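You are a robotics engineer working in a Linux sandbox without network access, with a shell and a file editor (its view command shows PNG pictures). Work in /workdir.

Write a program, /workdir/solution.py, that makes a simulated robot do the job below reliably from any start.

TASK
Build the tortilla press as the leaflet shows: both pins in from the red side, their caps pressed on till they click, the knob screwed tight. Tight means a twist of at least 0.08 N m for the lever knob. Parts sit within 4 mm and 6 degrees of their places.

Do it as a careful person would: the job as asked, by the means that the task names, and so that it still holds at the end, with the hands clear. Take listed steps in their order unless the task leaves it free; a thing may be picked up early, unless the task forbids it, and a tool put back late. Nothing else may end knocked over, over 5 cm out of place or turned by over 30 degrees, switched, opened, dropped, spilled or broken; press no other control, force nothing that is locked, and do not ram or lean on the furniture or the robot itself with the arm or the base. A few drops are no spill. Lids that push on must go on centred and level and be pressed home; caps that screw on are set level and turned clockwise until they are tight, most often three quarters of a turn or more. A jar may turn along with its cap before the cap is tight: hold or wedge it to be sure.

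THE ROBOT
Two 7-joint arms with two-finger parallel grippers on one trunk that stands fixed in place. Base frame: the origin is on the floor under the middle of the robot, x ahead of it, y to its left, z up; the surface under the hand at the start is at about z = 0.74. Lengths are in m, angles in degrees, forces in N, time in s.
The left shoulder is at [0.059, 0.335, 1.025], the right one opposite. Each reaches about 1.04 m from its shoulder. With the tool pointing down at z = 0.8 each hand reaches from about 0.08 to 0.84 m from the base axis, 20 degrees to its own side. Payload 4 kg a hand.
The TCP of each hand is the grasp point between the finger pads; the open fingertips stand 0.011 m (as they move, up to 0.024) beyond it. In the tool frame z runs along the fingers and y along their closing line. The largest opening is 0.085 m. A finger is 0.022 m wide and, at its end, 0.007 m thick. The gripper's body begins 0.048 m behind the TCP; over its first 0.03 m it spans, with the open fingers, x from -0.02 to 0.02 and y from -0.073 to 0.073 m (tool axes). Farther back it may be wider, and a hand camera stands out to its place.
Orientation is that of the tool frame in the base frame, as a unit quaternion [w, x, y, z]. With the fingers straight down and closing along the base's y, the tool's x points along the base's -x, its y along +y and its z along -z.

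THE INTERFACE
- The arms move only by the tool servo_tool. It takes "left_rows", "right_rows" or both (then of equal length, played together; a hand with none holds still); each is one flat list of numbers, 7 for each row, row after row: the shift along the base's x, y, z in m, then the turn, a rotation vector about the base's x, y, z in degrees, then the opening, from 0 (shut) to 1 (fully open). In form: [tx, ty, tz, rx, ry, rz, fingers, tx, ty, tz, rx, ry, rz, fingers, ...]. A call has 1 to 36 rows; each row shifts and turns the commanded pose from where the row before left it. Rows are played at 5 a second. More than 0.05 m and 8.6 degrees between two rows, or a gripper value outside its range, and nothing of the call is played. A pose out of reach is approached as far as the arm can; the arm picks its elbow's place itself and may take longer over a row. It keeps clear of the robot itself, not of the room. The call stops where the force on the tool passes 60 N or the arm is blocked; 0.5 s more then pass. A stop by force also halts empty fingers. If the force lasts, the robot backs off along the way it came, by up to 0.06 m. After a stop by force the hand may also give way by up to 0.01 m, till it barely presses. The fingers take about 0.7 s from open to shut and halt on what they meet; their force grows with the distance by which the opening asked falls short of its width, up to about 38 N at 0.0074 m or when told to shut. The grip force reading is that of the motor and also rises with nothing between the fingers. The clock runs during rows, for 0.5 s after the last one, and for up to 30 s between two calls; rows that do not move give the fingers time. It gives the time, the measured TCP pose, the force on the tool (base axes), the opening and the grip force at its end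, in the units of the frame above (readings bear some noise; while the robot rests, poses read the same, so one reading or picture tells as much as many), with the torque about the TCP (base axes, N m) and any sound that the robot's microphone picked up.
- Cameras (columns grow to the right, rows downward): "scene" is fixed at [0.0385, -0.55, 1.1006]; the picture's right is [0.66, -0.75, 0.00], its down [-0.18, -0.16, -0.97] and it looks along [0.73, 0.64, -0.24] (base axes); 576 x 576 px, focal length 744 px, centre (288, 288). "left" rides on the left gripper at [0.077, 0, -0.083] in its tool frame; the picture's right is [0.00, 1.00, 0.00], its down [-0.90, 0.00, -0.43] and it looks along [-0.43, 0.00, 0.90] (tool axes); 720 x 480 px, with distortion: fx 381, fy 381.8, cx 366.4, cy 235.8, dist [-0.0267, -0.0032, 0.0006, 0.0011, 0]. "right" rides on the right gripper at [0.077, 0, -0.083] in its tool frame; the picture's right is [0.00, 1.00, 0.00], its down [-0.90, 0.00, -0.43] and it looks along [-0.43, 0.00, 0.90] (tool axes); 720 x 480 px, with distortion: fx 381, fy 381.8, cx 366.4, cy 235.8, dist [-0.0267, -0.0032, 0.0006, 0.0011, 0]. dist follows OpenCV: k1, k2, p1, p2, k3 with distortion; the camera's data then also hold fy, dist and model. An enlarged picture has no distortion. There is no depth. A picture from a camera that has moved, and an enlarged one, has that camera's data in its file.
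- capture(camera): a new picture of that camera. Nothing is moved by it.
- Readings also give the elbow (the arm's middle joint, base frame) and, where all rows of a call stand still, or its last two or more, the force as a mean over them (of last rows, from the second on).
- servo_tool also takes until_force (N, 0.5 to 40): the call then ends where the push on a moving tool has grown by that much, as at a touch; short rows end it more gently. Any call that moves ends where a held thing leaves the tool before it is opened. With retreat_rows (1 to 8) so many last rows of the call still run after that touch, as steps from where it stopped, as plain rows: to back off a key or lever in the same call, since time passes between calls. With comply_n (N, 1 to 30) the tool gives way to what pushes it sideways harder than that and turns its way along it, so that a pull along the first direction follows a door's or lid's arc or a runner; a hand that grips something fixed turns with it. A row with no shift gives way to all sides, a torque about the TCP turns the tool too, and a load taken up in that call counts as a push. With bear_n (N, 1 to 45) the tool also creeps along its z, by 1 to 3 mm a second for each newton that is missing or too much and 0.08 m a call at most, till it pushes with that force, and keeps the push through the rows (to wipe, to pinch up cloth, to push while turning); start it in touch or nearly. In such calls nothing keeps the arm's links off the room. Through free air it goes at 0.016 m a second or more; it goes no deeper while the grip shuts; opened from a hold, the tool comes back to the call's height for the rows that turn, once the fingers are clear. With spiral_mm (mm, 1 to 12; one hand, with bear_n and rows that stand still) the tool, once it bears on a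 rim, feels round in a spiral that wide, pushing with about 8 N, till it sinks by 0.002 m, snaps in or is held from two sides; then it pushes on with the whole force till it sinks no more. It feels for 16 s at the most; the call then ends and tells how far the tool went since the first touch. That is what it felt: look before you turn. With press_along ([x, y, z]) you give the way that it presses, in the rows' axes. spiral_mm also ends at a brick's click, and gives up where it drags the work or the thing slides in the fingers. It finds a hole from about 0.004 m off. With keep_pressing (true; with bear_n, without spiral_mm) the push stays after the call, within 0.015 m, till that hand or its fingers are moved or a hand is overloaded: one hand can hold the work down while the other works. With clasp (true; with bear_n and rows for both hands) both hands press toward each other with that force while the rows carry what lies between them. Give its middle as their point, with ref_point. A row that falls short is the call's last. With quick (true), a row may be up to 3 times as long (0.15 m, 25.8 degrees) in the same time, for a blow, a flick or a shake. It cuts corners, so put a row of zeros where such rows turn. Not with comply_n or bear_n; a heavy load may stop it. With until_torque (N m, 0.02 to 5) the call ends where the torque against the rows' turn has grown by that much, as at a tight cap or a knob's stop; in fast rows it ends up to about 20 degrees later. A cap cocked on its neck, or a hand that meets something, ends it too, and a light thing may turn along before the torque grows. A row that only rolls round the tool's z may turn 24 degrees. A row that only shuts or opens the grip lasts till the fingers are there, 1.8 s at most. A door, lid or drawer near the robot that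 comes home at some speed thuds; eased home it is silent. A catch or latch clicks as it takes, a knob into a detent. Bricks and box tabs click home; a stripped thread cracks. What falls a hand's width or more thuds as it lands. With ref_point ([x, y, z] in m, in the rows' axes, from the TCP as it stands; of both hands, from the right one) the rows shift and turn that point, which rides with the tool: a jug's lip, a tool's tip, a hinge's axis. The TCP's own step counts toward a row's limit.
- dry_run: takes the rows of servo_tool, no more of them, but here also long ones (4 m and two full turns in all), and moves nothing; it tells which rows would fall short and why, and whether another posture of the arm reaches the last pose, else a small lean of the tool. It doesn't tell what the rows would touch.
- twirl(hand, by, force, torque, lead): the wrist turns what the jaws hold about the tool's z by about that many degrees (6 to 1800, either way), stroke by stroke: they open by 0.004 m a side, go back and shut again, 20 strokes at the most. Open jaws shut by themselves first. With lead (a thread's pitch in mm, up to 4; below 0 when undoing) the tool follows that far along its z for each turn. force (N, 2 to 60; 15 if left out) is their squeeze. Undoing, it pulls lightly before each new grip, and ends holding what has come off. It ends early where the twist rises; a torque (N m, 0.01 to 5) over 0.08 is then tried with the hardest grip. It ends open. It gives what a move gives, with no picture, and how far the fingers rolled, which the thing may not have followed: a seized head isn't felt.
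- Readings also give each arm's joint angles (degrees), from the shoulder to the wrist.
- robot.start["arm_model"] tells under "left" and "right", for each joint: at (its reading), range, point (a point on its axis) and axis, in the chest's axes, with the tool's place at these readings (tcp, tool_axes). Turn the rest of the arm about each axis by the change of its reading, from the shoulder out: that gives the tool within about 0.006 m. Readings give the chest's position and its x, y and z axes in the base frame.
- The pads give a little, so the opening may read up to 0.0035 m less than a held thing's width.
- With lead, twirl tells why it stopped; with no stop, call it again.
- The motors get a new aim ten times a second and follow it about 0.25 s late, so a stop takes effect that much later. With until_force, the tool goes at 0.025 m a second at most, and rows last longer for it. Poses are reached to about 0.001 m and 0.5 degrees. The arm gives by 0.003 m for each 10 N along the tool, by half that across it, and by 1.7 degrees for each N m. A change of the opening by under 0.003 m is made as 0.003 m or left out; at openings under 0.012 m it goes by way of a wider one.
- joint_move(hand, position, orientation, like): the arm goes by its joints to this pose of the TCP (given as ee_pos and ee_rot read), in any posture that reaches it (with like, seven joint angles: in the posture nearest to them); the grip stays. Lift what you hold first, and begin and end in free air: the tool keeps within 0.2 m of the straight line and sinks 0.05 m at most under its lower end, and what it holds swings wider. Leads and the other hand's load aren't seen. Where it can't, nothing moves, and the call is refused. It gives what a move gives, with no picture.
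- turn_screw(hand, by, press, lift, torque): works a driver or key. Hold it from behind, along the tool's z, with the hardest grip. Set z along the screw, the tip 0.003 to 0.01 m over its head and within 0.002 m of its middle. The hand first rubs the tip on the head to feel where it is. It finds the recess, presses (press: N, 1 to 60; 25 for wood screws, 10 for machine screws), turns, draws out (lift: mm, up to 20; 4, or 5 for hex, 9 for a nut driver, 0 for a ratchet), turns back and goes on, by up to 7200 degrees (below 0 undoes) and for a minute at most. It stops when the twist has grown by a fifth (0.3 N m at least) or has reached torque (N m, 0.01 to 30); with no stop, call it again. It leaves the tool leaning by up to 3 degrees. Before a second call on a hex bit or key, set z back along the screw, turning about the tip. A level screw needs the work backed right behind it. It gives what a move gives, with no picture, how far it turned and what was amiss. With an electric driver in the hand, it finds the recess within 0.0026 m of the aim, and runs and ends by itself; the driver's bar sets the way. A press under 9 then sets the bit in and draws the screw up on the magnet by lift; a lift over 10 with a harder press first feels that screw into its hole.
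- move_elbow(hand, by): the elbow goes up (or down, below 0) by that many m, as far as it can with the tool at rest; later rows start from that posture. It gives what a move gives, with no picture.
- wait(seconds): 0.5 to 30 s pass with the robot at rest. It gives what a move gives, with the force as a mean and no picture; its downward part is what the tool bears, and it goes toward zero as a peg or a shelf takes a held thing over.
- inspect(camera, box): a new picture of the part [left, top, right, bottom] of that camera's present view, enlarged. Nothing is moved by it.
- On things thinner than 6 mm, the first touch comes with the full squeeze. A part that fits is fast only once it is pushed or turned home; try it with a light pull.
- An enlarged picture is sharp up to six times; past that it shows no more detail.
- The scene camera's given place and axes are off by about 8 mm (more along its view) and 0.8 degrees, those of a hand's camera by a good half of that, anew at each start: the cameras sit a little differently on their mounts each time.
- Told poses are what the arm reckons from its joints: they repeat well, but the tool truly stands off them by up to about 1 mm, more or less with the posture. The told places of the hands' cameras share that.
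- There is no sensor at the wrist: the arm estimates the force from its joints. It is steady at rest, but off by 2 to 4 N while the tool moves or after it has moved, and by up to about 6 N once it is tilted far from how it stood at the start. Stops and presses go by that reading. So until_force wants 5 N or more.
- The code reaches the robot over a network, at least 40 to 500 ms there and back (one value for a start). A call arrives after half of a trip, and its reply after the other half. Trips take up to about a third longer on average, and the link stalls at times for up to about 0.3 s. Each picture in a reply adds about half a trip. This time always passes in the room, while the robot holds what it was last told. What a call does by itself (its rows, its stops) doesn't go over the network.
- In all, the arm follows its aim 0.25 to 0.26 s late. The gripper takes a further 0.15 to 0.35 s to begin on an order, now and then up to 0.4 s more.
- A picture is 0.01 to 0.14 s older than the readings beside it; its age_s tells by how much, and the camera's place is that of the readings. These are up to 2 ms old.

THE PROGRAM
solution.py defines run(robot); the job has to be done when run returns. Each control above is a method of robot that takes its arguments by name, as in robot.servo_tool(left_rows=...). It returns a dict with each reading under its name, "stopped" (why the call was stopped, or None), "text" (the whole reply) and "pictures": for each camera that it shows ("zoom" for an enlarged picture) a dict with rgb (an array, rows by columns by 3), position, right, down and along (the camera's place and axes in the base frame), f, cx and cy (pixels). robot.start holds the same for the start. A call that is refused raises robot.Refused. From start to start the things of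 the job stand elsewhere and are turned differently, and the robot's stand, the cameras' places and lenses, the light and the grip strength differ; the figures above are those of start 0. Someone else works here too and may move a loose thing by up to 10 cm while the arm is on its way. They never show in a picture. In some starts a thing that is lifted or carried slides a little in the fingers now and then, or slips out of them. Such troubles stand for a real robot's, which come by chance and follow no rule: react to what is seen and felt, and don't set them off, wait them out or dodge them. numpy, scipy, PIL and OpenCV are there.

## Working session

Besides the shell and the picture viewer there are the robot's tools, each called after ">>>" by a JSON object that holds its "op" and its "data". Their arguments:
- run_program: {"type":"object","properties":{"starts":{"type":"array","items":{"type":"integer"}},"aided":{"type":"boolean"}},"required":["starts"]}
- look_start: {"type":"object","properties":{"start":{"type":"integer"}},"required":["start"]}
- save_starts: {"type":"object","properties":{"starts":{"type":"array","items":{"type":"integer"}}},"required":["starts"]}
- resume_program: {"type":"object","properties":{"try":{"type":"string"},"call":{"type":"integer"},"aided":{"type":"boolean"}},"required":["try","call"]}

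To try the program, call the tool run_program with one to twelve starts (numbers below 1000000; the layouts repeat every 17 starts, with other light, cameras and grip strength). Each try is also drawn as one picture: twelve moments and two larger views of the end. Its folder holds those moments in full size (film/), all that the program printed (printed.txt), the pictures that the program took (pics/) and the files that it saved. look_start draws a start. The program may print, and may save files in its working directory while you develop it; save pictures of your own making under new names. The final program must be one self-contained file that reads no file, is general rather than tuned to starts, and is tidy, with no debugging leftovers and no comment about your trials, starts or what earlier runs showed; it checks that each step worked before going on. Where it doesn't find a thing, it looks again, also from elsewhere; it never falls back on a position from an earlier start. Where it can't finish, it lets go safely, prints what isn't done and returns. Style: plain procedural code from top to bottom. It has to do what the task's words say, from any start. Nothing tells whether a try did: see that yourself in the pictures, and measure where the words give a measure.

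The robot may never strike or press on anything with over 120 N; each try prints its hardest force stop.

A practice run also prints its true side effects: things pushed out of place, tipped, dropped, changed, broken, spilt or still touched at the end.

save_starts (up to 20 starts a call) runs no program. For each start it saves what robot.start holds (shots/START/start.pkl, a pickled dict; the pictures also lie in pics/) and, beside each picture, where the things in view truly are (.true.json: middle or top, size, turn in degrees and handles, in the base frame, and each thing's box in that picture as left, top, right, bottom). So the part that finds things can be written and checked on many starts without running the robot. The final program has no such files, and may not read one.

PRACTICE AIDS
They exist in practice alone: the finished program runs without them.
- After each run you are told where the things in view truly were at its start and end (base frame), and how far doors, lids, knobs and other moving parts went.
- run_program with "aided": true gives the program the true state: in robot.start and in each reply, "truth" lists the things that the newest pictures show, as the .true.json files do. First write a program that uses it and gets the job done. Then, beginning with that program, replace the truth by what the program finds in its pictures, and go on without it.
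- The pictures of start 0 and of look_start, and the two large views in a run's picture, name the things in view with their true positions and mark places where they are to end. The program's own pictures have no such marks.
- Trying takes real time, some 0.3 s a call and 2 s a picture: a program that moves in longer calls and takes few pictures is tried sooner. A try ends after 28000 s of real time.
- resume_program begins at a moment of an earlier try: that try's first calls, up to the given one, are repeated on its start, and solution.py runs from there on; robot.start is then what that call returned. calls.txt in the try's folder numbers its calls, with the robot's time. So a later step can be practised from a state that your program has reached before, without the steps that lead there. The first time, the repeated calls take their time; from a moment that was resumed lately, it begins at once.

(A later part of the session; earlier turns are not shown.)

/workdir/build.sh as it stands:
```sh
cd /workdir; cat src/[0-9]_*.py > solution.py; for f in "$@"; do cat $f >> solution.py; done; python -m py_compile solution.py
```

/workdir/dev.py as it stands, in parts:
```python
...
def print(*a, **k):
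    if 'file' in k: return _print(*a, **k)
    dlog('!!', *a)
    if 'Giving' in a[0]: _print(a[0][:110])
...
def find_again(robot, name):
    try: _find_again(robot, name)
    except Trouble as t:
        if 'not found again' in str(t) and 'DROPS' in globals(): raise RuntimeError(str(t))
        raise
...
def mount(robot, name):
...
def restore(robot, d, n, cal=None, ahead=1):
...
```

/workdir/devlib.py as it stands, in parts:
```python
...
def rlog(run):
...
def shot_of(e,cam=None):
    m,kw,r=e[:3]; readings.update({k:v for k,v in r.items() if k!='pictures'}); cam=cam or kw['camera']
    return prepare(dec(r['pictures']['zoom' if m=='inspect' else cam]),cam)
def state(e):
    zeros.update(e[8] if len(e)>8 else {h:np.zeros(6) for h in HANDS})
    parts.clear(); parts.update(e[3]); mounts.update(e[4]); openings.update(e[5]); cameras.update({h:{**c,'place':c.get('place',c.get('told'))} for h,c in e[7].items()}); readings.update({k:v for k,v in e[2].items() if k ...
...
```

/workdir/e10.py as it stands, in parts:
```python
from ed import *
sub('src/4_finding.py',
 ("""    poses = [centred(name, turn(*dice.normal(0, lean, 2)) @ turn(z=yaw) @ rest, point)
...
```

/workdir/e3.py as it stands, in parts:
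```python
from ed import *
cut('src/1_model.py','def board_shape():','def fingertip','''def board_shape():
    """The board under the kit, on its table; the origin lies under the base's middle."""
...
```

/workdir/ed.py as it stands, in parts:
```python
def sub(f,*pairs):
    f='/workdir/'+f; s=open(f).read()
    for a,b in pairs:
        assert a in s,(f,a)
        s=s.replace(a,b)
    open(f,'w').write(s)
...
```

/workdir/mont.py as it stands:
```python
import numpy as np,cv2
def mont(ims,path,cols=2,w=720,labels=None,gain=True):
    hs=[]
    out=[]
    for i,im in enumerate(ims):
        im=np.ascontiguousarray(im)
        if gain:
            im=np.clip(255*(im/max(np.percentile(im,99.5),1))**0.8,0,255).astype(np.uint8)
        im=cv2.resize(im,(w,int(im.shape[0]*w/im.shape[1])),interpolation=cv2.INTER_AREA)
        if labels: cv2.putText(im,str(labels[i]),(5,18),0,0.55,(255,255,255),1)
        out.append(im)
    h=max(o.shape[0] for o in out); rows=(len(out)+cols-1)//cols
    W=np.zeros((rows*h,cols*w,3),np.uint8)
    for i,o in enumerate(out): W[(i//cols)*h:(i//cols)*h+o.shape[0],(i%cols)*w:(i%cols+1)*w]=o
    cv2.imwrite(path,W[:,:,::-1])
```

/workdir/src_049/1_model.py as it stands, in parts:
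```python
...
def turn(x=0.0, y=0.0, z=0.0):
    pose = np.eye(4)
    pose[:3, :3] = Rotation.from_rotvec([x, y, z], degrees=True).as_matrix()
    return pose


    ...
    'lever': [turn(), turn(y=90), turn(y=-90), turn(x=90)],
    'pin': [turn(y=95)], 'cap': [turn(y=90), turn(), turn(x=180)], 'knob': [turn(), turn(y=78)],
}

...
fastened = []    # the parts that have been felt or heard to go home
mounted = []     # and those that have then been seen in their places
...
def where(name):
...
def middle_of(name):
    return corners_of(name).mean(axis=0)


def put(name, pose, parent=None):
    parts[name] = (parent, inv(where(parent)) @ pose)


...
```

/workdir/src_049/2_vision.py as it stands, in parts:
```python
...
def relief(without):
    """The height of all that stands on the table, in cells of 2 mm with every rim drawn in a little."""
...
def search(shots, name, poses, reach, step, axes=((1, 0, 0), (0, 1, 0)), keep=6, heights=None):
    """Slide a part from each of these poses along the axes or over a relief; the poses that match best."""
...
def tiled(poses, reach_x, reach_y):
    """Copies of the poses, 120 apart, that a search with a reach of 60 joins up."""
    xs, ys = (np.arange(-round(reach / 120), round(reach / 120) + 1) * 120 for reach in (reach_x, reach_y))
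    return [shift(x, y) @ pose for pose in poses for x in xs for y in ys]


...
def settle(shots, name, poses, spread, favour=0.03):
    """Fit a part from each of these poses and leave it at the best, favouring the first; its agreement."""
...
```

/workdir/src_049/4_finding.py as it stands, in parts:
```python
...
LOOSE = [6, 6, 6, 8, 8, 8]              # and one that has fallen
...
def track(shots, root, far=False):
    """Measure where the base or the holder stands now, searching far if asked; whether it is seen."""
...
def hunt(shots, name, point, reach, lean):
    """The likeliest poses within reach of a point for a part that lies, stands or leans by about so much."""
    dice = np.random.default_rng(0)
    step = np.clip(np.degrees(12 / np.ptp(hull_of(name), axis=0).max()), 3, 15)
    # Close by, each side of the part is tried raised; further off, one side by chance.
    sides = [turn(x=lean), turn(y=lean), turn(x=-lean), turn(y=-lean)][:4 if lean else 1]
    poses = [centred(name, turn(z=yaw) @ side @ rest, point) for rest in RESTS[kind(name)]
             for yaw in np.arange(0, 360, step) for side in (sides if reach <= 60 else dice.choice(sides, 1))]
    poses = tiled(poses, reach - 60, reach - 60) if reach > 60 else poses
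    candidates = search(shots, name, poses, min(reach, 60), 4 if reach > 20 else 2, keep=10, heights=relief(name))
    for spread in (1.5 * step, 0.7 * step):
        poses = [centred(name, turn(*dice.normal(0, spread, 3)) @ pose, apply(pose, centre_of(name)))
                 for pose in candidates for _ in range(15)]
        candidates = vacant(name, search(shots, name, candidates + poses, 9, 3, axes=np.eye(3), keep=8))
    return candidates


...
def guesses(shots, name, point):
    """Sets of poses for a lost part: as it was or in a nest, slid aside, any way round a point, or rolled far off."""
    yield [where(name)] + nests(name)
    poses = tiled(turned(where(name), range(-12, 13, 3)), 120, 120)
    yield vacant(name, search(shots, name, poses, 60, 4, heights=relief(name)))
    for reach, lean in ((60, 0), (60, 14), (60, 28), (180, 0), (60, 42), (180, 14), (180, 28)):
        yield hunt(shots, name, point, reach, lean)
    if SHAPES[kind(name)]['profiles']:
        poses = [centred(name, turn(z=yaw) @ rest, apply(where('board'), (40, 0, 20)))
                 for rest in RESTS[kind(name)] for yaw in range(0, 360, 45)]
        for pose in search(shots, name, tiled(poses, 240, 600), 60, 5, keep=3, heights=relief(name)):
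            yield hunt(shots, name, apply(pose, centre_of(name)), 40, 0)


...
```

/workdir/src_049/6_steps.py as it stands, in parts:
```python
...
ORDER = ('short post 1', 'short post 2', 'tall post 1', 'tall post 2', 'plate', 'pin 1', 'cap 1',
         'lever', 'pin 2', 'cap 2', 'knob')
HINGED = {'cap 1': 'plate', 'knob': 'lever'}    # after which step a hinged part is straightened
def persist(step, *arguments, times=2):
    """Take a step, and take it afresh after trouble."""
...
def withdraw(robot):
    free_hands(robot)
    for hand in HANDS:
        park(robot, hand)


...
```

```bash
cd /workdir && cat src/3_motion.py; cat t_56.py; cat rs.py; cat dev.py; cat devlib.py
```

```text
# ---------------------------------------------------------------- moving

def aim(tilt, azimuth=0.0, roll=0.0):
    """The tool with its camera on the upper side, tilted from straight down towards the azimuth."""
    return turn(z=azimuth) @ turn(x=roll) @ turn(y=-tilt) @ turn(x=180)


def raised(pose, by):
    return shift(z=by) @ pose


def other_hand(hand):
    return HANDS[1 - HANDS.index(hand)]


def load(hand):
    """The part that this hand holds, or None."""
    return next((name for name in parts if parts[name][0] == hand), None)


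def force(hand):
    return np.array(readings[hand + '_contact_force'], float)


def heed(reply):
    """Take in a reply's readings, and notice a part that has left the fingers."""
    readings.update({key: value for key, value in reply.items() if key != 'pictures'})
    for hand in HANDS:
        name = load(hand)
        if name and openings[hand] == 0 and width(hand) < 2.5:
            put(name, where(name))
            raise Moved(f'the {name} slipped out of the {hand} hand')
    return reply


def asked(hand):
    """The pose that the arm is following: the one last asked, as far as the readings bear it out."""
    lag = difference(aims.get(hand, told(hand)), told(hand))
    return told(hand) if norm(lag) > 2 else stepped(told(hand), -0.75 * lag)


def play(robot, steps, rest=0, **options):
    """Play each hand's steps (shift and turn), then so many rows at rest; the last call's reply."""
    count = max(len(rows) for rows in steps.values()) + rest
    for first in range(0, count, 36):
        for hand, rows in steps.items():
            rows = (list(rows) + [np.zeros(6)] * count)[first:min(first + 36, count)]
            aims[hand] = reduce(stepped, rows, asked(hand))
            options[hand + '_rows'] = [float(value) for row in rows
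                                       for value in (*row[:3] / 1000, *row[3:], openings[hand] / 85)]
        reply = heed(robot.servo_tool(**options))
        if reply['stopped']:
            aims.clear()
            break
    return reply


def steps_along(hand, route, stride=40.0):
    """Steps from where the hand is through these poses, with a halt at each corner."""
    steps = []
    for start, goal in zip([tool(hand) @ inv(told(hand)) @ asked(hand)] + route, route):
        leg = difference(start, goal)
        count = int(np.ceil(max(norm(leg[:3]) / stride, norm(leg[3:]) / 8)))
        if count:
            steps += [leg / count] * count + [np.zeros(6)]
    return steps[:-1] or [np.zeros(6)]


def go(robot, hand, goal, stride=40.0, rest=0, **options):
    return play(robot, {hand: steps_along(hand, [goal], stride)}, rest, **options)


def miss(hand, goal):
    """How far the hand is from a pose, with a degree counting as a millimetre."""
    return norm(difference(tool(hand), goal))


def open_to(robot, hand, opening):
    openings[hand] = min(opening, 85)
    play(robot, {hand: [np.zeros(6)]})


def wrist(poses):
    return poses[..., :3, 3] - 310 * poses[..., :3, 2]


def stretch(hand, poses):
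    """How far the wrist is from the shoulder; the arm is straight at 735."""
    return norm(wrist(poses) - SHOULDERS[hand], axis=-1)


def bodies(members):
    """Shapes at poses, as one table of planes and one of corners, with where each solid starts in them."""
    planes = [solid for pose, form in members for solid in solids_of(pose, form, 0)]
    corners = [apply(pose, solid) for pose, form in members for solid in form['corners']]
    return [(np.vstack(group), np.cumsum([0] + [len(solid) for solid in group[:-1]])) for group in (planes, corners)]


def gap(one, other):
    """The least distance between two sets of bodies, or a little less; below zero where they overlap."""
    tables = []
    for ((planes, plane_starts), _), (_, (corners, corner_starts)) in ((one, other), (other, one)):
        heights = np.minimum.reduceat(planes[:, :3] @ corners.T + planes[:, 3:], corner_starts, axis=1)
        tables.append(np.maximum.reduceat(heights, plane_starts, axis=0))
    return np.maximum(tables[0], tables[1].T).min()


def hand_bodies(hand, pose, opening=None):
    """The hand at a pose, with what it holds."""
    name = load(hand)
    held = [(pose @ parts[name][1], SHAPES[kind(name)])] if name else []
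    return bodies([(pose, hand_shape(round(width(hand) if opening is None else opening)))] + held)


def leaflet_pose():
    """Where the leaflet may begin: behind the board, and behind any part that has rolled there."""
    back = inv(where('board'))
    rear = max(apply(back @ where(name), hull_of(name))[:, 0].max() for name in resting())
    return where('board') @ shift(max(125, rear + 10))


def standing(but=None):
    """The bodies of all that stands on the table; but gives parts another pose, or None to leave them out."""
    poses = {name: where(name) for name in ['board'] + resting()} | {'leaflet': leaflet_pose()} | (but or {})
    return bodies([(pose, SHAPES[kind(name)]) for name, pose in poses.items() if pose is not None])


def between(start, goal):
    leg = difference(start, goal)
    shares = np.linspace(0, 1, int(max(norm(leg[:3]) / 12, norm(leg[3:]) / 4)) + 2)
    return [stepped(start, leg * share) for share in shares]


def lifted(hand, pose, height, reach=700):
    """A pose raised to at least this height, and drawn towards the shoulder as far as the arm's reach asks."""
    pose = raised(pose, max(0, height - pose[2, 3]))
    while stretch(hand, pose) > reach:
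        pose = shift(*(SHOULDERS[hand] - pose[:3, 3]) * (0.005, 0.005, 0)) @ pose
    return pose


def headroom():
    """The height from which a move by the joints cannot sink into the kit."""
    return max([1000] + [corners_of(name)[:, 2].max() + 120 for name in resting()])


def swing(robot, hand, pose):
    """Go to a high pose by the joints, ending with the elbow up and the wrist unwound; else go straight."""
    x, y, z, w = Rotation.from_matrix(pose[:3, :3]).as_quat().tolist()
    if tool(hand)[2, 3] > headroom() - 30:
        with suppress(robot.Refused):
            return heed(robot.joint_move(hand=hand, position=(pose[:3, 3] / 1000).tolist(),
                                         orientation=[w, x, y, z], like=EASY))
    return go(robot, hand, pose)


def travel(robot, hand, goal, unwind=False):
    """Go to a pose over whatever stands between; the other hand makes way where it must."""
    start, other, things = tool(hand), other_hand(hand), standing()
    unwind = unwind or norm(difference(start, goal)[3:]) > (100 if load(hand) else 12)
    for height in max(start[2, 3], goal[2, 3]) + np.arange(0, 420, 10):
        route = [lifted(hand, pose, height, max(728, stretch(hand, pose))) for pose in (start, goal)] + [goal]
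        if all(gap(hand_bodies(hand, pose), things) > (60 if unwind else 14) for pose in between(*route[:2])):
            break
    neighbour = hand_bodies(other, tool(other))
    crowded = any(gap(hand_bodies(hand, pose), neighbour) < 15 for pose in between(*route[:2]) + [goal])
    if crowded and not load(other) and goal is not PARKED[hand]:
        park(robot, other)
    if unwind:
        check(play(robot, {hand: steps_along(hand, [route[0], lifted(hand, route.pop(0), headroom())], 45)}))
        check(swing(robot, hand, lifted(hand, route[0], headroom())))
    check(play(robot, {hand: steps_along(hand, route, 20 if load(hand) else 45)}, rest=1))


def check(reply):
    if reply['stopped']:
        raise Trouble(f'a hand was stopped on its way ({reply["stopped"]})')


def park(robot, hand):
    """Send a hand out of the way; where the other arm holds it back, that one goes first."""
    for side in (hand, other_hand(hand), hand):
        if miss(hand, PARKED[hand]) > 20 and (side == hand or not load(side)):
            travel(robot, side, PARKED[side])


def arrive(robot, hand, goal, unwind=False):
    """Travel to a pose that has to be reached, if need be in another posture and with more room."""
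    travel(robot, hand, goal, unwind)
    if miss(hand, goal) > 5:
        if not load(other_hand(hand)):
            park(robot, other_hand(hand))
        travel(robot, hand, goal, unwind=True)
    if miss(hand, goal) > 5:
        barred.append((hand, goal))
        raise Trouble(f'the {hand} hand cannot reach its place')


EASY = [0, 45, 0, 85, 0, 10, 0]     # joint angles with the elbow up and the wrist in the middle of its range
SIDES = {'left': 1, 'right': -1}
SHOULDERS = {hand: np.array([60, 335 * side, 1025]) for hand, side in SIDES.items()}
EASY_AIMS = {hand: aim(25, -45 * side) for hand, side in SIDES.items()}
PARKED = {hand: shift(420, 500 * side, 1000) @ aim(30) for hand, side in SIDES.items()}


# ---------------------------------------------------------------- looking

def outlook(hand, pose):
    """The camera of a hand whose tool stands at this pose, in the form of a picture's."""
    return {**cameras[hand], 'place': pose @ cameras[hand]['place']}


def look(robot, hand, points=None):
    """A new picture by this hand's camera, enlarged round the points where that gains something."""
    if points is not None:
        view = outlook(hand, tool(hand))
        size = np.array(view['size'])
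        pixels = np.clip(project(view, points)[0], 0, size)
        share = max(0.2, ((np.ptp(pixels, axis=0) + 16) / size).max())
        if share < 0.8:
            corner = np.clip((pixels.min(axis=0) + pixels.max(axis=0) - size * share) / 2, 0, size * (1 - share))
            box = [int(value) for value in (*corner, *(corner + size * share))]
            return prepare(heed(robot.inspect(camera=hand, box=box))['pictures']['zoom'], hand)
    return prepare(heed(robot.capture(camera=hand))['pictures'][hand], hand)


def facing(hand, point, tilt, azimuth, distance):
    """The tool pose from which the camera has a point just above the middle of its picture."""
    pose = aim(tilt, azimuth)
    return placed(pose, point - apply(pose, apply(cameras[hand]['place'], (0, -0.12 * distance, distance))))


def viewpoints(hand, point, azimuths, keep_clear=()):
    """Free tool poses on the hand's own side from which its camera sees a point, the best first."""
    other, things = other_hand(hand), standing()
    neighbours = [hand_bodies(other, pose, max(width(other), 50)) for pose in (tool(other), *keep_clear)]
    for azimuth in azimuths:
        for distance, tilt in ((250, 74), (290, 74), (330, 74), (290, 60), (350, 60)):
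            pose = facing(hand, point, tilt, -SIDES[hand] * azimuth, distance)
            body = hand_bodies(hand, pose, 85)
            free = gap(body, things) > 15 and all(gap(body, near) > 25 for near in neighbours)
            if free and stretch(hand, pose) < 715:
                yield pose
                break
from devlib import *
run_,name=sys.argv[1],sys.argv[2]; ns=list(map(int,sys.argv[3:]))
L=rlog(run_); by={e[6]:i for i,e in enumerate(L)}
state(L[by[ns[-1]]]); shots=[shot_of(L[by[n]]) for n in ns]
for c in ('base','holder'): track(shots,c)
put(name,where(name)); last=where(name); point=np.r_[middle_of(name)[:2],768]
for k,poses in enumerate(guesses(shots,name,point)):
    sc=settle(shots,name,poses,LOOSE) if poses else 0
    print(k,len(poses),round(sc,2),pp(where(name)),round(time.process_time()))
    if sc>.5 and k>7: break
    put(name,last)
else: sys.exit()
point=apply(where(name),centre_of(name)); near, far = HANDS if point[1] >= 0 else HANDS[::-1]
for hand, tilt, azimuth in ((near, 30, 0), (near, 60, 70), (far, 66, 50), (near, 66, 0), (near, 48, 30),(near, 60, -40)):
    pose = facing(hand, point, tilt, -SIDES[hand] * azimuth, 300); print(hand,tilt,azimuth,round(stretch(hand,pose)),wrist(pose).round(),round(gap(hand_bodies(hand, pose, 85), standing())))
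move_to(name,righted(name)); move_to(name,squared(name,where(name))); mounted[:]=ORDER[:ORDER.index(name)]
m=plan(name); T=where(name)@m['start']; print(m['hand'],m['size'],pp(T),T[:3,2].round(2),stretch(m['hand'],T),wrist(T),m['stopover'] is None or pp(m['stopover']))
RESUME = 1
def to_wall(robot, name):
    choices = grips(name); here = holds(name, where(name), choices)
    point = apply(where('board'), (-112, 20, 0))
    pose = centred(name, turn(z=90) @ RESTS[kind(name)][0], point); pose = raised(pose, BOARD - apply(pose, hull_of(name))[:, 2].min())
    move = best_move(choices, here, [(0, pose, holds(name, pose, choices))])
    take(robot, name, move); go(robot, move['hand'], raised(tool(move['hand']), 24), stride=8); set_aside(robot, name, pose)
    find_again(robot, name)
    for h in HANDS: park(robot, h)
    # shove it against the wall with shut fingers
    openings['right'] = 0
    T = placed(aim(0, 90), apply(where('base'), (-135, middle_of(name)[1] - where('base')[1, 3] - (12 if 'pin' in name else 0), -22))) @ shift(z=-fingertip(0))
    arrive(robot, 'right', raised(T, 40), True); go(robot, 'right', T, stride=8)
    go(robot, 'right', shift(135 - 80 - (20 if 'cap' in name else 15) - 7.5) @ T, stride=1.5, rest=5); go(robot, 'right', shift(-10) @ tool('right'), stride=2); go(robot, 'right', raised(tool('right'), 50), stride=8)
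    find_again(robot, name)
_rescue = rescue
def rescue(name):
    r = _rescue(name); dlog('   rescue would', r and (r['hand'], r['size'], gap(bodies([(where(name) @ r['start'], hand_shape(r['size'] + r['slack']))]), standing())))
    if name not in _did: _did.append(name); return None
    return r
_did = []
def resumed(robot):
    restore(robot, '045_start76', 157); k = 5
    mounted[:] = ORDER[:k]; fastened[:] = ORDER[:k]
    for name in ORDER[k:k + 2]:
        to_wall(robot, name)
        if name not in _did:
            _did.append(name); drag(robot, name); recover(robot, name)
        mount(robot, name)


# ======== development wrapper
import pickle as _pk, time as _tm
_logf = open('dev.txt', 'w')
def dlog(*a): print(*a, file=_logf, flush=True)
class Rec:
    def __init__(s, robot):
        s.r = robot; s.start = robot.start; s.Refused = robot.Refused; s.f = open('log.pkl', 'wb'); s.n = 0
        s.dump('start', {}, robot.start)
    def dump(s, m, kw, rep):
        r = dict(rep); r['pictures'] = {k: {**p, 'rgb': cv2.imencode('.jpg', p['rgb'], [1, 97, cv2.IMWRITE_JPEG_SAMPLING_FACTOR, cv2.IMWRITE_JPEG_SAMPLING_FACTOR_444])[1]} for k, p in rep.get('pictures', {}).items()}
        _pk.dump((m, kw, r, dict(parts), dict(mounts), dict(openings), s.n, dict(cameras), dict(zeros)), s.f); s.f.flush()
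    def __getattr__(s, m):
        def call(**kw):
            hand = next((h for h in HANDS if load(h) and h + '_rows' in kw), None)
            if m == 'servo_tool' and hand and s.left_to_go is not None and len(kw) == 1:
                rows = np.reshape(kw[hand + '_rows'], (-1, 7)); gone = np.cumsum(norm(rows[:, :3], axis=1)) * 1000
                if gone[-1] < s.left_to_go: s.left_to_go -= gone[-1]
                else:
                    k = int(np.argmax(gone >= s.left_to_go)); s.left_to_go = None
                    if load(hand) == 'lever' and 'ROLL' in globals():
                        sg = s.dice.choice([-1, 1]); s.r.servo_tool(**{hand + '_rows': [0, 0, .005, 0, 7.5 * sg, 0, 0] * 9})
                        rows = np.array([[0, 0, 0, 0, 0, 0, 1.]] * 4); k = 0; s.r.servo_tool(**{hand + '_rows': rows.ravel().tolist()}); s.r.servo_tool(**{hand + '_rows': [0, 0, .01, 0, -7.5 * sg, 0, 1] * 9})
                    rows[k:, 6] = (width(hand) + 8) / 85; rows = np.vstack([rows[:k + 3], [[0] * 6 + [rows[-1, 6]]] * 2])[:36]
                    dlog('  INJECTED DROP'); s.r.servo_tool(**{hand + '_rows': rows.ravel().tolist()})
                    kw = {hand + '_rows': [0.0] * 7}
            try: rep = getattr(s.r, m)(**kw)
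            except s.Refused as e: dlog('  REFUSED', m, str(e)[:200]); raise
            s.n += 1; s.dump(m, kw, rep)
            ex = [l for l in rep['text'].split('\n') if not l.startswith(('left_', 'right_', 'clock', 'chest', 'left joints', 'right joints'))]
            if m in ('servo_tool', 'twirl', 'joint_move'):
                hs = [h for h in HANDS if h + '_rows' in kw or kw.get('hand') == h]
                dlog(f'  [{s.n}] {rep["clock"]:.0f}s', *[f'{h[0]} {np.round(np.array(rep[h+"_ee_pos"])*1000,1).tolist()} F{rep[h+"_contact_force"]} w{rep[h+"_grip_width"]*1000:.1f}' + (f' q{np.round(rep[h+"_joint angles"]).astype(int).tolist()}' if m == 'joint_move' or len(kw.get(h + '_rows', ())) > 70 else '') for h in hs], *[e[:150] for e in ex if not e.startswith(('truth','true'))])
            else: dlog(f'  [{s.n}] {m} {kw.get("camera","")}')
            return rep
        return call
def pp(T): return np.round(T[:3,3],1).tolist()+np.round(turn_of(T),1).tolist()
def _wrap(fn, show):
    f = globals()[fn]
    def g(*a, **k):
        r = f(*a, **k); show(r, *a, **k); return r
    globals()[fn] = g
def _rel(n):
    p, T = parts[n]
    if p in HANDS: return 'inhand', pp(_seat.get(n, np.eye(4)) @ T)
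    if p in ('base', 'lever'): return 'off', pp(inv(PLACES[n]) @ T)
    return 'at', pp(where(n))
_seat = {}
def _plan(r, n):
    if not r: return dlog('    plan', n, 'NONE')
    _seat[n] = r['end']
    dlog('    plan', n, r['hand'], r['size'], 'pick', pp(where(n) @ r['start'])[:3], 'z', np.round((where(n) @ r['start'])[:3, 2], 2), 'to', 'PLACE' if r['stopover'] is None else pp(r['stopover']),
         'z', np.round(((place_of(n) if r['stopover'] is None else r['stopover']) @ r['end'])[:3, 2], 2))
_wrap('plan', _plan)
_wrap('way_to_drag', lambda r, n: dlog('    drag', n, r[0], pp(r[1]), pp(r[2])))
_wrap('calibrate', lambda r, robot, shots: dlog('    calibrated', pp(where('base')), {h: (pp(mounts[h]), zeros[h].round(2).tolist()) for h in HANDS}))
_wrap('settle', lambda r, shots, n, *a, **k: dlog('    settle', n, round(r, 2), *_rel(n)))
_wrap('feel', lambda r, *a, **k: dlog('    feel left', round(r, 1)))
_wrap('hunt', lambda r, shots, n, p, reach, lean: dlog('    hunt', n, reach, lean, len(r), 'cpu', round(_tm.process_time())))
_wrap('confirm', lambda r, robot, n: dlog('    confirm', n, r, *_rel(n), 'zaxis', np.round(where(n)[:3, 2], 2)))
_wrap('askew', lambda r, robot, n: dlog('    askew', n, round(r[1], 1), *_rel(n)))
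_wrap('is_done', lambda r, n, t: dlog('    is_done', n, r))
_wrap('measure', lambda r, robot, n, **k: dlog('    joint', n, *_rel(n), 'base', pp(where('base'))))
_print = print
def print(*a, **k):
    if 'file' in k: return _print(*a, **k)
    dlog('!!', *a)
    if 'Giving' in a[0]: _print(a[0][:110])
_find_again = find_again
def find_again(robot, name):
    try: _find_again(robot, name)
    except Trouble as t:
        if 'not found again' in str(t) and 'DROPS' in globals(): raise RuntimeError(str(t))
        raise
_mount = mount
def mount(robot, name):
    dlog('== mount', name, 'after call', robot.n)
    robot.left_to_go = None
    if name in globals().get('DROPS', ()) and robot.dice.random() < DROPS[name]:
        robot.left_to_go = 26 + robot.dice.random() ** 2 * (norm(middle_of(name) - apply(place_of(name), centre_of(name))) + 60)
        if 'ROLL' in globals(): robot.left_to_go = 30 if name == 'lever' else 40 + robot.dice.random() * 180
    try: _mount(robot, name)
    except (Trouble, RuntimeError) as t:
        if 'ROLL' not in globals(): raise
        dlog('!! FAILED', name, t); free_hands(robot)
_run = run
def run(robot):
    robot = Rec(robot)
    robot.dice = np.random.default_rng(int(abs(robot.start['left_ee_pos'][0]) * 1e4 + (0 if 'RESUME' in globals() else robot.start['pictures']['left']['rgb'].sum() % 9973)))
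    robot.left_to_go = None
    try:
        if 'RESUME' in globals(): resumed(robot)
        else: _run(robot)
    except Exception:
        import traceback; dlog(traceback.format_exc()); _print(traceback.format_exc()[-90:])
    dlog('== end', robot.n, 'cpu', round(_tm.process_time()))
def _log(d):
    L = []
    with open(f'/workdir/runs/{d}/log.pkl', 'rb') as f:
        while True:
            try: L.append(_pk.load(f))
            except EOFError: return L
def restore(robot, d, n, cal=None, ahead=1):
    L = _log(d); C = _log(cal) if cal else L
    e = [e for e in L if e[6] == n + ahead][0]; c = C[60]
    for h in HANDS:
        m = C[0][2]['arm_model'][h]; arms[h] = list(zip((np.array(m['point']) + C[0][2]['chest position']) * 1000, np.array(m['axis']), m['at']))[:6]
    parts.update(e[3]); mounts.update(c[4]); zeros.update(c[8]); openings.update([e for e in L if e[6] == n][0][5]); cameras.update(c[7]); robot.n = n
    for x in L:
        if x[6] <= n: readings.update({k: v for k, v in x[2].items() if k != 'pictures'})
    heed(robot.wait(seconds=0.5))
import pickle,glob,time,json,sys
for _f in sorted(glob.glob('/workdir/src/[0-9]_*.py')): exec(compile(open(_f).read(),_f,'exec'))
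from mont import mont
_prepare=prepare
def prepare(pic,hand):
    s=_prepare(pic,hand); s['rgb']=undist(pic); return s
def undist(p):
    if p.get('dist') is None: return p['rgb']
    K=np.array([[p['f'],0,p['cx']-.5],[0,p['fy'],p['cy']-.5],[0,0,1]]); return cv2.undistort(p['rgb'],K,np.array(p['dist'],float))
def rlog(run):
    d=glob.glob(f'/workdir/runs/{run}*')[0]; out=[]
    with open(d+'/log.pkl','rb') as f:
        while True:
            try: out.append(pickle.load(f))
            except EOFError: break
    R={}; joints.cache_clear()
    for h in HANDS:
        s0=out[0][2] if 'arm_model' in out[0][2] else pickle.load(open('/workdir/shots/0/start.pkl','rb'))
        m=s0['arm_model'][h]; arms[h]=list(zip((np.array(m['point'])+s0['chest position'])*1000,np.array(m['axis']),m['at']))[:6]
        zeros[h]=np.zeros(6)
    for e in out:
        R.update({k:v for k,v in e[2].items() if k.startswith(('left_','right_','clock'))}); e[2].update(R)
    return out
def dec(p): return {**p,'rgb':cv2.imdecode(p['rgb'],1)}
def shot_of(e,cam=None):
    m,kw,r=e[:3]; readings.update({k:v for k,v in r.items() if k!='pictures'}); cam=cam or kw['camera']
    return prepare(dec(r['pictures']['zoom' if m=='inspect' else cam]),cam)
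def state(e):
    zeros.update(e[8] if len(e)>8 else {h:np.zeros(6) for h in HANDS})
    parts.clear(); parts.update(e[3]); mounts.update(e[4]); openings.update(e[5]); cameras.update({h:{**c,'place':c.get('place',c.get('told'))} for h,c in e[7].items()}); readings.update({k:v for k,v in e[2].items() if k!='pictures'})
def init_cams(L):
    for hand in HANDS:
        s=shot_of(L[0],hand); mounts[hand]=np.eye(4)
        cameras[hand]={'hand':hand,'lens':s['lens'],'size':s['size'],'jitter':np.eye(4),'place':inv(tool(hand))@s['place']}
def draw(s,names=None,hands=False):
    im=s['rgb']; im=np.clip(255*(im/np.percentile(im,99.5))**.8,0,255).astype(np.uint8)
    sol=screens(s,{n:where(n) for n in parts})
    for n in names or parts:
        P,D,sp,c=samples(s,n,where(n),sol)
        for u in project(s,P)[0]:
            if abs(u).max()<3000: cv2.circle(im,(int(round(u[0])),int(round(u[1]))),1,(0,0,255),-1)
    if hands:
        for h,(T,f) in s['hands'].items():
            for c in f['corners']:
                u,z=project(s,apply(T,c))
                if z.min()>10: cv2.polylines(im,[cv2.convexHull(u.astype(np.int32))],True,(0,255,0),1)
    return im
def pp(T): return np.round(T[:3,3],1).tolist()+np.round(turn_of(T),1).tolist()
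def nominal(x=710,y=70,a=0):
    parts.clear(); B=shift(x,y,774)@turn(z=a); put('base',B); put('holder',B@shift(-30,-250,-26))
    for n,T in SEATS.items(): parts[n]=('holder',T)
    put('plate',B@shift(15,240,-26)); put('lever',B@shift(-120,211.7,-26)); put('knob',B@shift(-130,-115,-26))
def crop(s,point,half=40,z=6,names=None):
    u=project(s,np.array(point,float))[0].astype(int); o=np.maximum(u-half,0)
    im=s['rgb'][o[1]:o[1]+2*half,o[0]:o[0]+2*half]
    if min(im.shape[:2])<5: return np.zeros((2*half*z,2*half*z,3),np.uint8)
    im=np.clip(255*(im/max(np.percentile(im,99.5),1))**.8,0,255).astype(np.uint8)
    im=cv2.resize(im,None,fx=z,fy=z,interpolation=cv2.INTER_CUBIC); sol=screens(s,{n:where(n) for n in parts})
    for n in names or parts:
        for q in (project(s,samples(s,n,where(n),sol)[0])[0]-o+.5)*z:
            if abs(q).max()<5000: cv2.circle(im,(int(q[0]),int(q[1])),2,(0,0,255),-1)
    return im
```

```bash
cd /workdir && cat ed.py && cat > t_tile.py <<'EOF'
from devlib import *
run_,name=sys.argv[1],sys.argv[2]; ns=list(map(int,sys.argv[3:]))
L=rlog(run_); by={e[6]:i for i,e in enumerate(L)}
state(L[by[ns[-1]]]); shots=[shot_of(L[by[n]]) for n in ns]
for c in ('base','holder'): track(shots,c)
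put(name,where(name)); last=where(name); point=np.r_[middle_of(name)[:2],768]
print('point',point)
for lean in (0,14,28):
  for x,y in product((0,120,-120),(0,-120,120)):
    t=time.process_time()
    poses=hunt(shots,name,point+(x,y,0),60,lean)
    sc=settle(shots,name,poses,LOOSE) if poses else 0
    print(lean,x,y,len(poses),round(sc,2),middle_of(name).round(),round(time.process_time()-t,1),flush=True)
    put(name,last)
EOF
grep -n "hunt\|capture\|confirm" runs/049_start55/dev.txt | sed -n 1,200p | awk 'NR>0' | grep -n -A12 "\[101\]" | head -40
timeout 560 python t_tile.py 049_start55 'tall post 1' 101 105 112
```

```text
def sub(f,*pairs):
    f='/workdir/'+f; s=open(f).read()
    for a,b in pairs:
        assert a in s,(f,a)
        s=s.replace(a,b)
    open(f,'w').write(s)
def cut(f,a,b,new):
    f='/workdir/'+f; s=open(f).read(); i=s.index(a); j=s.index(b,i) if b else len(s); open(f,'w').write(s[:i]+new+s[j:])
14:175:  [101] capture right
15-179:  [105] capture right
16-186:  [112] capture left
17-192:    hunt tall post 1 60 0 0 cpu 32
18-193:    hunt tall post 1 60 14 3 cpu 41
19-195:    hunt tall post 1 60 28 2 cpu 50
20-197:    hunt tall post 1 180 0 8 cpu 69
21-199:    hunt tall post 1 60 42 7 cpu 79
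22-201:    hunt tall post 1 180 14 8 cpu 99
23-203:    hunt tall post 1 180 28 3 cpu 118
24-209:  [117] capture right
25-213:  [121] capture right
26-220:  [128] capture left
point [ 765.71878663 -154.69113338  768.        ]
0 0 0 4 0.48 [ 717. -146.  787.] 5.3
0 0 -120 4 0.44 [ 764. -236.  783.] 5.4
0 0 120 5 0.39 [819.  20. 766.] 6.2
0 120 0 4 0.27 [ 871. -218.  753.] 5.4
0 120 -120 6 0.49 [ 838. -226.  756.] 6.2
0 120 120 2 0.61 [840.  18. 755.] 4.8
0 -120 0 0 0 [ 766. -155.  840.] 4.3
0 -120 -120 7 0.39 [ 685. -238.  791.] 5.4
0 -120 120 2 0.46 [639. -27. 832.] 5.2
14 0 0 6 0.35 [ 804. -201.  776.] 11.7
14 0 -120 2 0.39 [ 765. -235.  788.] 10.3
14 0 120 7 0.41 [815.  22. 770.] 11.2
14 120 0 6 0.24 [ 871. -219.  752.] 10.6
14 120 -120 6 0.87 [ 835. -230.  761.] 10.8
14 120 120 8 0.62 [856.  23. 763.] 10.6
14 -120 0 8 0.44 [ 699. -130.  801.] 11.7
14 -120 -120 5 0.34 [ 699. -208.  801.] 11.2
14 -120 120 7 0.4 [638. -14. 828.] 11.8
28 0 0 5 0.36 [ 722. -129.  811.] 11.2
28 0 -120 4 0.45 [ 772. -240.  781.] 10.6
28 0 120 6 0.4 [816.  22. 766.] 11.8
28 120 0 4 0.38 [ 841. -226.  756.] 10.0
28 120 -120 6 0.87 [ 835. -230.  761.] 9.9
28 120 120 6 0.61 [854.  22. 764.] 9.3
28 -120 0 8 0.4 [ 699. -155.  810.] 10.2
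28 -120 -120 4 0.43 [ 693. -256.  779.] 9.1
28 -120 120 6 0.35 [592. -90. 801.] 10.0
```

```bash
cd /workdir && python - <<'EOF'
from ed import *
sub('src/1_model.py',("""    'pin': [turn(y=95)], 'cap': [turn(y=90), turn(), turn(x=180)], 'knob': [turn(), turn(y=78)],
""","""    'pin': [turn(y=95), turn()], 'cap': [turn(y=90), turn(), turn(x=180)], 'knob': [turn(), turn(y=78), turn(x=180)],
"""))
sub('src/4_finding.py',("""    # Close by, each side of the part is tried raised; further off, one side by chance.
""",""),
("""             for yaw in np.arange(0, 360, step) for side in (sides if reach <= 60 else dice.choice(sides, 1))]
    poses = tiled(poses, reach - 60, reach - 60) if reach > 60 else poses
    candidates = search(shots, name, poses, min(reach, 60), 4 if reach > 20 else 2, keep=10, heights=relief(name))
""","""             for yaw in np.arange(0, 360, step) for side in sides]
    candidates = search(shots, name, poses, reach, 4 if reach > 20 else 2, keep=10, heights=relief(name))
"""),
("""    for reach, lean in ((60, 0), (60, 14), (60, 28), (180, 0), (60, 42), (180, 14), (180, 28)):
        yield hunt(shots, name, point, reach, lean)
""","""    for lean in (0, 14, 28, 42):
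        yield hunt(shots, name, point, 60, lean)
    round_about = [point + (x, y, 0) for x, y in product((-120, 0, 120), repeat=2) if x or y]
    for lean in (0, 14, 28):
        yield [pose for spot in round_about for pose in hunt(shots, name, spot, 60, lean)]
"""))
EOF
sed -i 's/if sc>.5 and k>7: break/if sc>.7: break/' t_56.py
(timeout 560 python t_56.py 049_start66 'pin 2' 510 514 521 > a.txt 2>&1 &) ; timeout 560 python t_56.py 049_start55 'tall post 1' 101 105 112; cat a.txt
```

```text
0 3 0.33 [782.7, -212.6, 768.8, -3.0, -0.2, -0.9] 6
1 6 0.46 [855.2, -15.7, 757.7, -2.4, 2.9, -9.8] 9
2 5 0.54 [717.2, -124.4, 787.2, 89.9, -0.7, 0.3] 15
3 4 0.44 [717.9, -118.4, 776.4, 77.3, -2.0, 1.5] 26
4 4 0.33 [797.2, -171.9, 796.9, 109.8, -11.0, 16.9] 36
5 5 0.45 [724.0, -180.2, 772.1, -36.4, 36.0, 84.3] 45
6 46 0.55 [812.8, -207.6, 762.2, 31.7, 94.8, -26.4] 83
7 50 0.88 [807.6, -213.0, 772.1, 27.4, 103.2, -21.0] 153
right 30 0 577 [ 593. -229. 1218.] 89
right 60 70 694 [ 685. -636. 1038.] 113
left 66 50 520 [535. 126. 992.] 58
right 66 0 331 [ 372. -229.  991.] 53
right 48 30 471 [ 514. -412. 1122.] 64
right 60 -40 585 [ 499.   51. 1038.] 56
right 32 [850.4, -237.7, 783.7, 161.3, -43.1, 42.9] [ 0.43 -0.25 -0.87] 680.1298227442843 [ 716.87732478 -160.87879388 1052.7589905 ] [686.1, 39.8, 783.0, -69.3, 69.3, 69.3]
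0 4 0.33 [581.0, -177.2, 767.6, -0.9, 91.1, 0.9] 3
1 3 0.37 [638.5, -45.7, 781.0, 10.1, 87.2, -10.4] 4
2 8 0.88 [572.8, -174.5, 764.5, -0.3, -0.6, -141.8] 7
right 30 0 387 [ 333. -175. 1249.] 152
right 60 70 444 [ 425. -583. 1068.] 145
left 66 50 265 [ 275.  179. 1023.] 122
right 66 0 168 [ 112. -175. 1021.] 122
right 48 30 234 [ 254. -359. 1152.] 161
right 60 -40 476 [ 239.  104. 1068.] 140
left 7 [559.5, -159.4, 796.0, 126.5, -56.3, 73.0] [ 0.58 -0.64 -0.5 ] 441.3224102432427 [379.88206508  40.10844026 950.97363835] [560.6, 281.5, 757.9, 0.0, 95.0, 0.0]
```

```bash
cd /workdir && grep -n "INJECTED\|^!!\|== mount" runs/049_start66/dev.txt | head -30; sed -n 500,526p runs/049_start66/calls.txt | cut -c1-120; grep -n "\[50[0-9]\]\|\[51[0-9]\]\|\[52[0-3]\]" runs/049_start66/dev.txt | cut -c1-140; echo; grep -n "INJECTED\|^!!\|== mount" runs/049_start55/dev.txt | head; grep  "\[9[0-9]\]\|\[10[0-9]\]" runs/049_start55/dev.txt | cut -c1-140; sed -n 92,106p runs/049_start55/calls.txt | cut -c1-100
```

```text
59:== mount short post 1 after call 35
103:== mount short post 2 after call 61
145:== mount tall post 1 after call 85
187:== mount tall post 2 after call 109
228:== mount plate after call 132
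235:!! Starting afresh, as the plate is not where it was.
330:== mount pin 1 after call 200
354:!! Starting afresh, as the pin 1 slipped out of the left hand.
513:== mount cap 1 after call 310
530:  INJECTED DROP
532:!! Starting afresh, as the cap 1 slipped out of the right hand.
733:== mount lever after call 469
776:== mount pin 2 after call 493
795:!! Starting afresh, as the pin 2 slipped out of the right hand.
500 911.5 s servo_tool
501 911.5 s capture
502 913.4 s servo_tool
503 914.8 s servo_tool
504 916.4 s servo_tool
505 917.6 s servo_tool
506 918.5 s servo_tool
507 919.9 s servo_tool
508 924.5 s joint_move
509 925.8 s servo_tool
510 927.8 s servo_tool
511 927.9 s capture
512 929.3 s servo_tool
513 936.5 s joint_move
514 938.4 s servo_tool
515 938.4 s capture
516 940.0 s servo_tool
517 943.8 s joint_move
518 945.1 s servo_tool
519 946.3 s servo_tool
520 950.7 s joint_move
521 952.5 s servo_tool
522 952.5 s capture
523 959.0 s servo_tool
524 963.5 s joint_move
525 964.8 s servo_tool
526 969.3 s servo_tool
788:  [500] capture right
792:  [501] 913s r [558.8, -175.8, 786.1] F[0.1, -1.4, 0.6] w19.6
793:  [502] 915s r [558.7, -175.8, 809.7] F[0.1, -1.3, -0.3] w19.6
794:  [503] 916s r [559.9, -138.2, 850.9] F[0.2, -0.8, 0.4] w0.0 q[35, 32, 11, 111, 19, 16, -45] stopped in row 7 (right hand): the held thi
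796:  [504] 918s l [709.3, 42.9, 925.1] F[-1.8, -1.2, 1.3] w34.0
797:  [505] 918s r [559.5, -138.0, 880.7] F[0.8, -2.0, -0.9] w0.0
798:  [506] 920s l [693.1, 50.0, 999.6] F[-2.8, -0.3, 1.2] w34.0
799:  [507] 924s l [420.0, 500.6, 1000.6] F[-0.8, 0.1, 1.2] w34.0 q[-50, 1, -10, 123, -32, 36, 63]
800:  [508] 926s l [420.0, 499.1, 999.1] F[-0.5, 2.1, 1.4] w34.0
801:  [509] 928s r [527.0, -139.2, 953.6] F[0.5, -3.1, 0.0] w85.2
802:  [510] capture right
803:  [511] 929s r [526.9, -139.2, 1000.7] F[1.0, -0.8, 0.0] w85.2
804:  [512] 936s r [556.6, -294.7, 999.3] F[-1.0, -1.4, 3.1] w85.2 q[-68, 61, -77, 99, -1, 44, 82]
805:  [513] 938s r [556.6, -294.3, 886.6] F[0.8, -0.9, 3.0] w85.2
806:  [514] capture right
807:  [515] 940s r [556.2, -294.3, 1000.2] F[-0.5, -1.1, 1.6] w85.2
808:  [516] 944s r [420.4, -500.0, 1000.3] F[0.0, -1.8, -0.4] w85.2 q[-53, 1, -14, 123, -32, 36, 62]
809:  [517] 945s r [420.2, -499.7, 999.0] F[0.4, -1.4, 0.0] w85.2
810:  [518] 946s l [420.2, 499.0, 999.0] F[-0.6, 1.6, 1.5] w85.2
811:  [519] 951s l [496.0, -2.4, 999.9] F[-1.0, 2.4, -1.2] w85.2 q[-11, 30, -47, 134, 11, -37, 18]
812:  [520] 952s l [496.2, -1.5, 869.1] F[-0.4, 0.7, 0.0] w85.2
813:  [521] capture left
821:  [522] 959s l [496.4, -1.1, 999.6] F[-3.0, 1.0, -2.7] w85.2
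822:  [523] 964s l [419.7, 500.0, 1000.5] F[-1.0, 0.5, 0.8] w85.2 q[-63, 2, -24, 123, -32, 36, 62]

55:== mount short post 1 after call 32
101:== mount short post 2 after call 57
150:== mount tall post 1 after call 84
166:  INJECTED DROP
168:!! Starting afresh, as the tall post 1 slipped out of the right hand.
  [90] 192s r [775.1, -208.9, 841.7] F[-0.8, 0.0, 0.5] w43.6
  [91] capture right
  [92] 195s r [774.6, -208.9, 841.5] F[-0.1, 0.0, 0.6] w32.0
  [93] 196s r [774.6, -208.9, 865.7] F[1.6, 1.6, -0.1] w32.0
  [94] 200s r [759.8, -154.1, 881.6] F[0.3, 1.0, 0.5] w0.0
  [95] 202s l [613.8, 298.0, 883.7] F[-1.9, -0.1, -0.5] w85.3
  [96] 203s r [759.6, -154.3, 912.1] F[-0.4, 1.6, -0.2] w0.0
  [97] 205s l [613.7, 298.3, 1005.6] F[-0.6, 0.2, -2.1] w85.3
  [98] 209s l [419.5, 500.6, 1006.1] F[1.3, -0.3, 2.0] w85.3 q[-56, 1, -16, 122, -32, 37, 62]
  [99] 211s l [420.8, 499.4, 999.5] F[0.5, -0.3, 2.8] w85.3
  [100] 213s r [680.4, -155.5, 953.0] F[0.6, 1.8, -0.5] w85.3
  [101] capture right
  [102] 215s r [680.0, -155.6, 1004.9] F[0.3, 1.5, -0.3] w85.3
  [103] 221s r [710.1, -311.7, 1005.5] F[-0.6, 1.9, -0.3] w85.3 q[-48, 68, -72, 64, 5, 60, 78]
  [104] 223s r [709.3, -310.3, 886.2] F[1.1, 1.4, 0.0] w85.3
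  [105] capture right
  [106] 226s r [709.4, -310.2, 1006.2] F[-0.2, 0.7, 0.1] w85.3
  [107] 230s r [420.0, -499.7, 1005.7] F[0.6, 1.7, -0.2] w85.3 q[-54, 1, -14, 122, -32, 37, 62]
  [108] 232s r [420.1, -499.3, 999.7] F[0.7, 1.0, 0.6] w85.3
  [109] 233s l [420.5, 498.9, 1005.4] F[0.8, -1.5, 0.2] w85.3
92 194.8 s servo_tool
93 196.2 s servo_tool
94 198.5 s servo_tool
95 200.1 s servo_tool
96 201.6 s servo_tool
97 202.8 s servo_tool
98 204.7 s servo_tool
99 209.1 s joint_move
100 210.8 s servo_tool
101 213.2 s servo_tool
102 213.5 s capture
103 215.4 s servo_tool
104 221.4 s joint_move
105 223.4 s servo_tool
106 223.8 s capture
```

```bash
cd /workdir && cp rs.py rs_drag.py && cat > rs.py <<'EOF'
RESUME = 1
def resumed(robot):
    restore(robot, '049_start66', 505); k = 8
    mounted[:] = ORDER[:k]; fastened[:] = ORDER[:k]
    find_again(robot, 'pin 2')
    for name in ORDER[k:]:
        mount(robot, name)
        if name in HINGED:
            persist(straighten, robot, HINGED[name], times=3)
    withdraw(robot)
EOF
sh build.sh dev.py rs.py; ls runs | tail -3
```

```text
049_start64
049_start65
049_start66
```

>>> {"op": "resume_program", "data": {"try": "049_start66", "call": 506}}

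```text
start 66: the program ran to its end; ended at 2314 s after 421 calls; force stops 0; side effects: tp knob on the floor; picture: runs/050_start66/film.png
truly, at the start (base frame, m): press base middle [0.71, 0.07, 0.761], turned -90.0 degrees; short press post middle [0.78, -0.13, 0.785], turned -90.0 degrees; short press post middle [0.725, -0.13, 0.785], turned -90.0 degrees; tall press post middle [0.78, -0.21, 0.8], turned -90.0 degrees; tall press post middle [0.725, -0.21, 0.8], turned -90.0 degrees; press plate middle [0.725, 0.326, 0.772], turned -90.0 degrees; press lever middle [0.59, 0.282, 0.766], turned -90.0 degrees; hinge pin middle [0.61, -0.121, 0.77], turned -90.0 degrees; hinge pin middle [0.61, -0.176, 0.77], turned -90.0 degrees; pin cap middle [0.649, -0.241, 0.768], turned -90.0 degrees; pin cap middle [0.584, -0.241, 0.768], turned -90.0 degrees; lever knob middle [0.58, -0.045, 0.766], turned -90.0 degrees; parts holder middle [0.68, -0.18, 0.76], turned -90.0 degrees; press kit board middle [0.68, 0.07, 0.744], turned -90.0 degrees
truly, at the end (base frame, m): press base middle [0.71, 0.07, 0.761], turned -90.0 degrees; short press post middle [0.731, 0.168, 0.789], turned -90.0 degrees; short press post middle [0.689, 0.168, 0.789], turned -90.0 degrees; tall press post middle [0.731, -0.028, 0.804], turned -90.0 degrees; tall press post middle [0.689, -0.028, 0.804], turned -90.0 degrees; press plate middle [0.711, 0.09, 0.798], turned -90.0 degrees; press lever middle [0.711, 0.086, 0.84], turned -90.0 degrees; hinge pin middle [0.71, 0.167, 0.807], turned -90.0 degrees; hinge pin middle [0.71, -0.028, 0.833], turned -90.0 degrees; pin cap middle [0.75, -0.029, 0.833], turned -90.0 degrees; pin cap middle [0.75, 0.167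, 0.807], turned -90.0 degrees; lever knob middle [0.245, 0.271, 0.018], turned -83.0 degrees; press kit board middle [0.68, 0.07, 0.744], turned -90.0 degrees; press leaflet middle [0.942, 0.11, 0.873], turned -94.0 degrees; parts holder middle [0.68, -0.181, 0.76], turned -90.0 degrees
Trouble(f'the {name} is not found again')
<run_path>.Trouble: the knob is not found again
```

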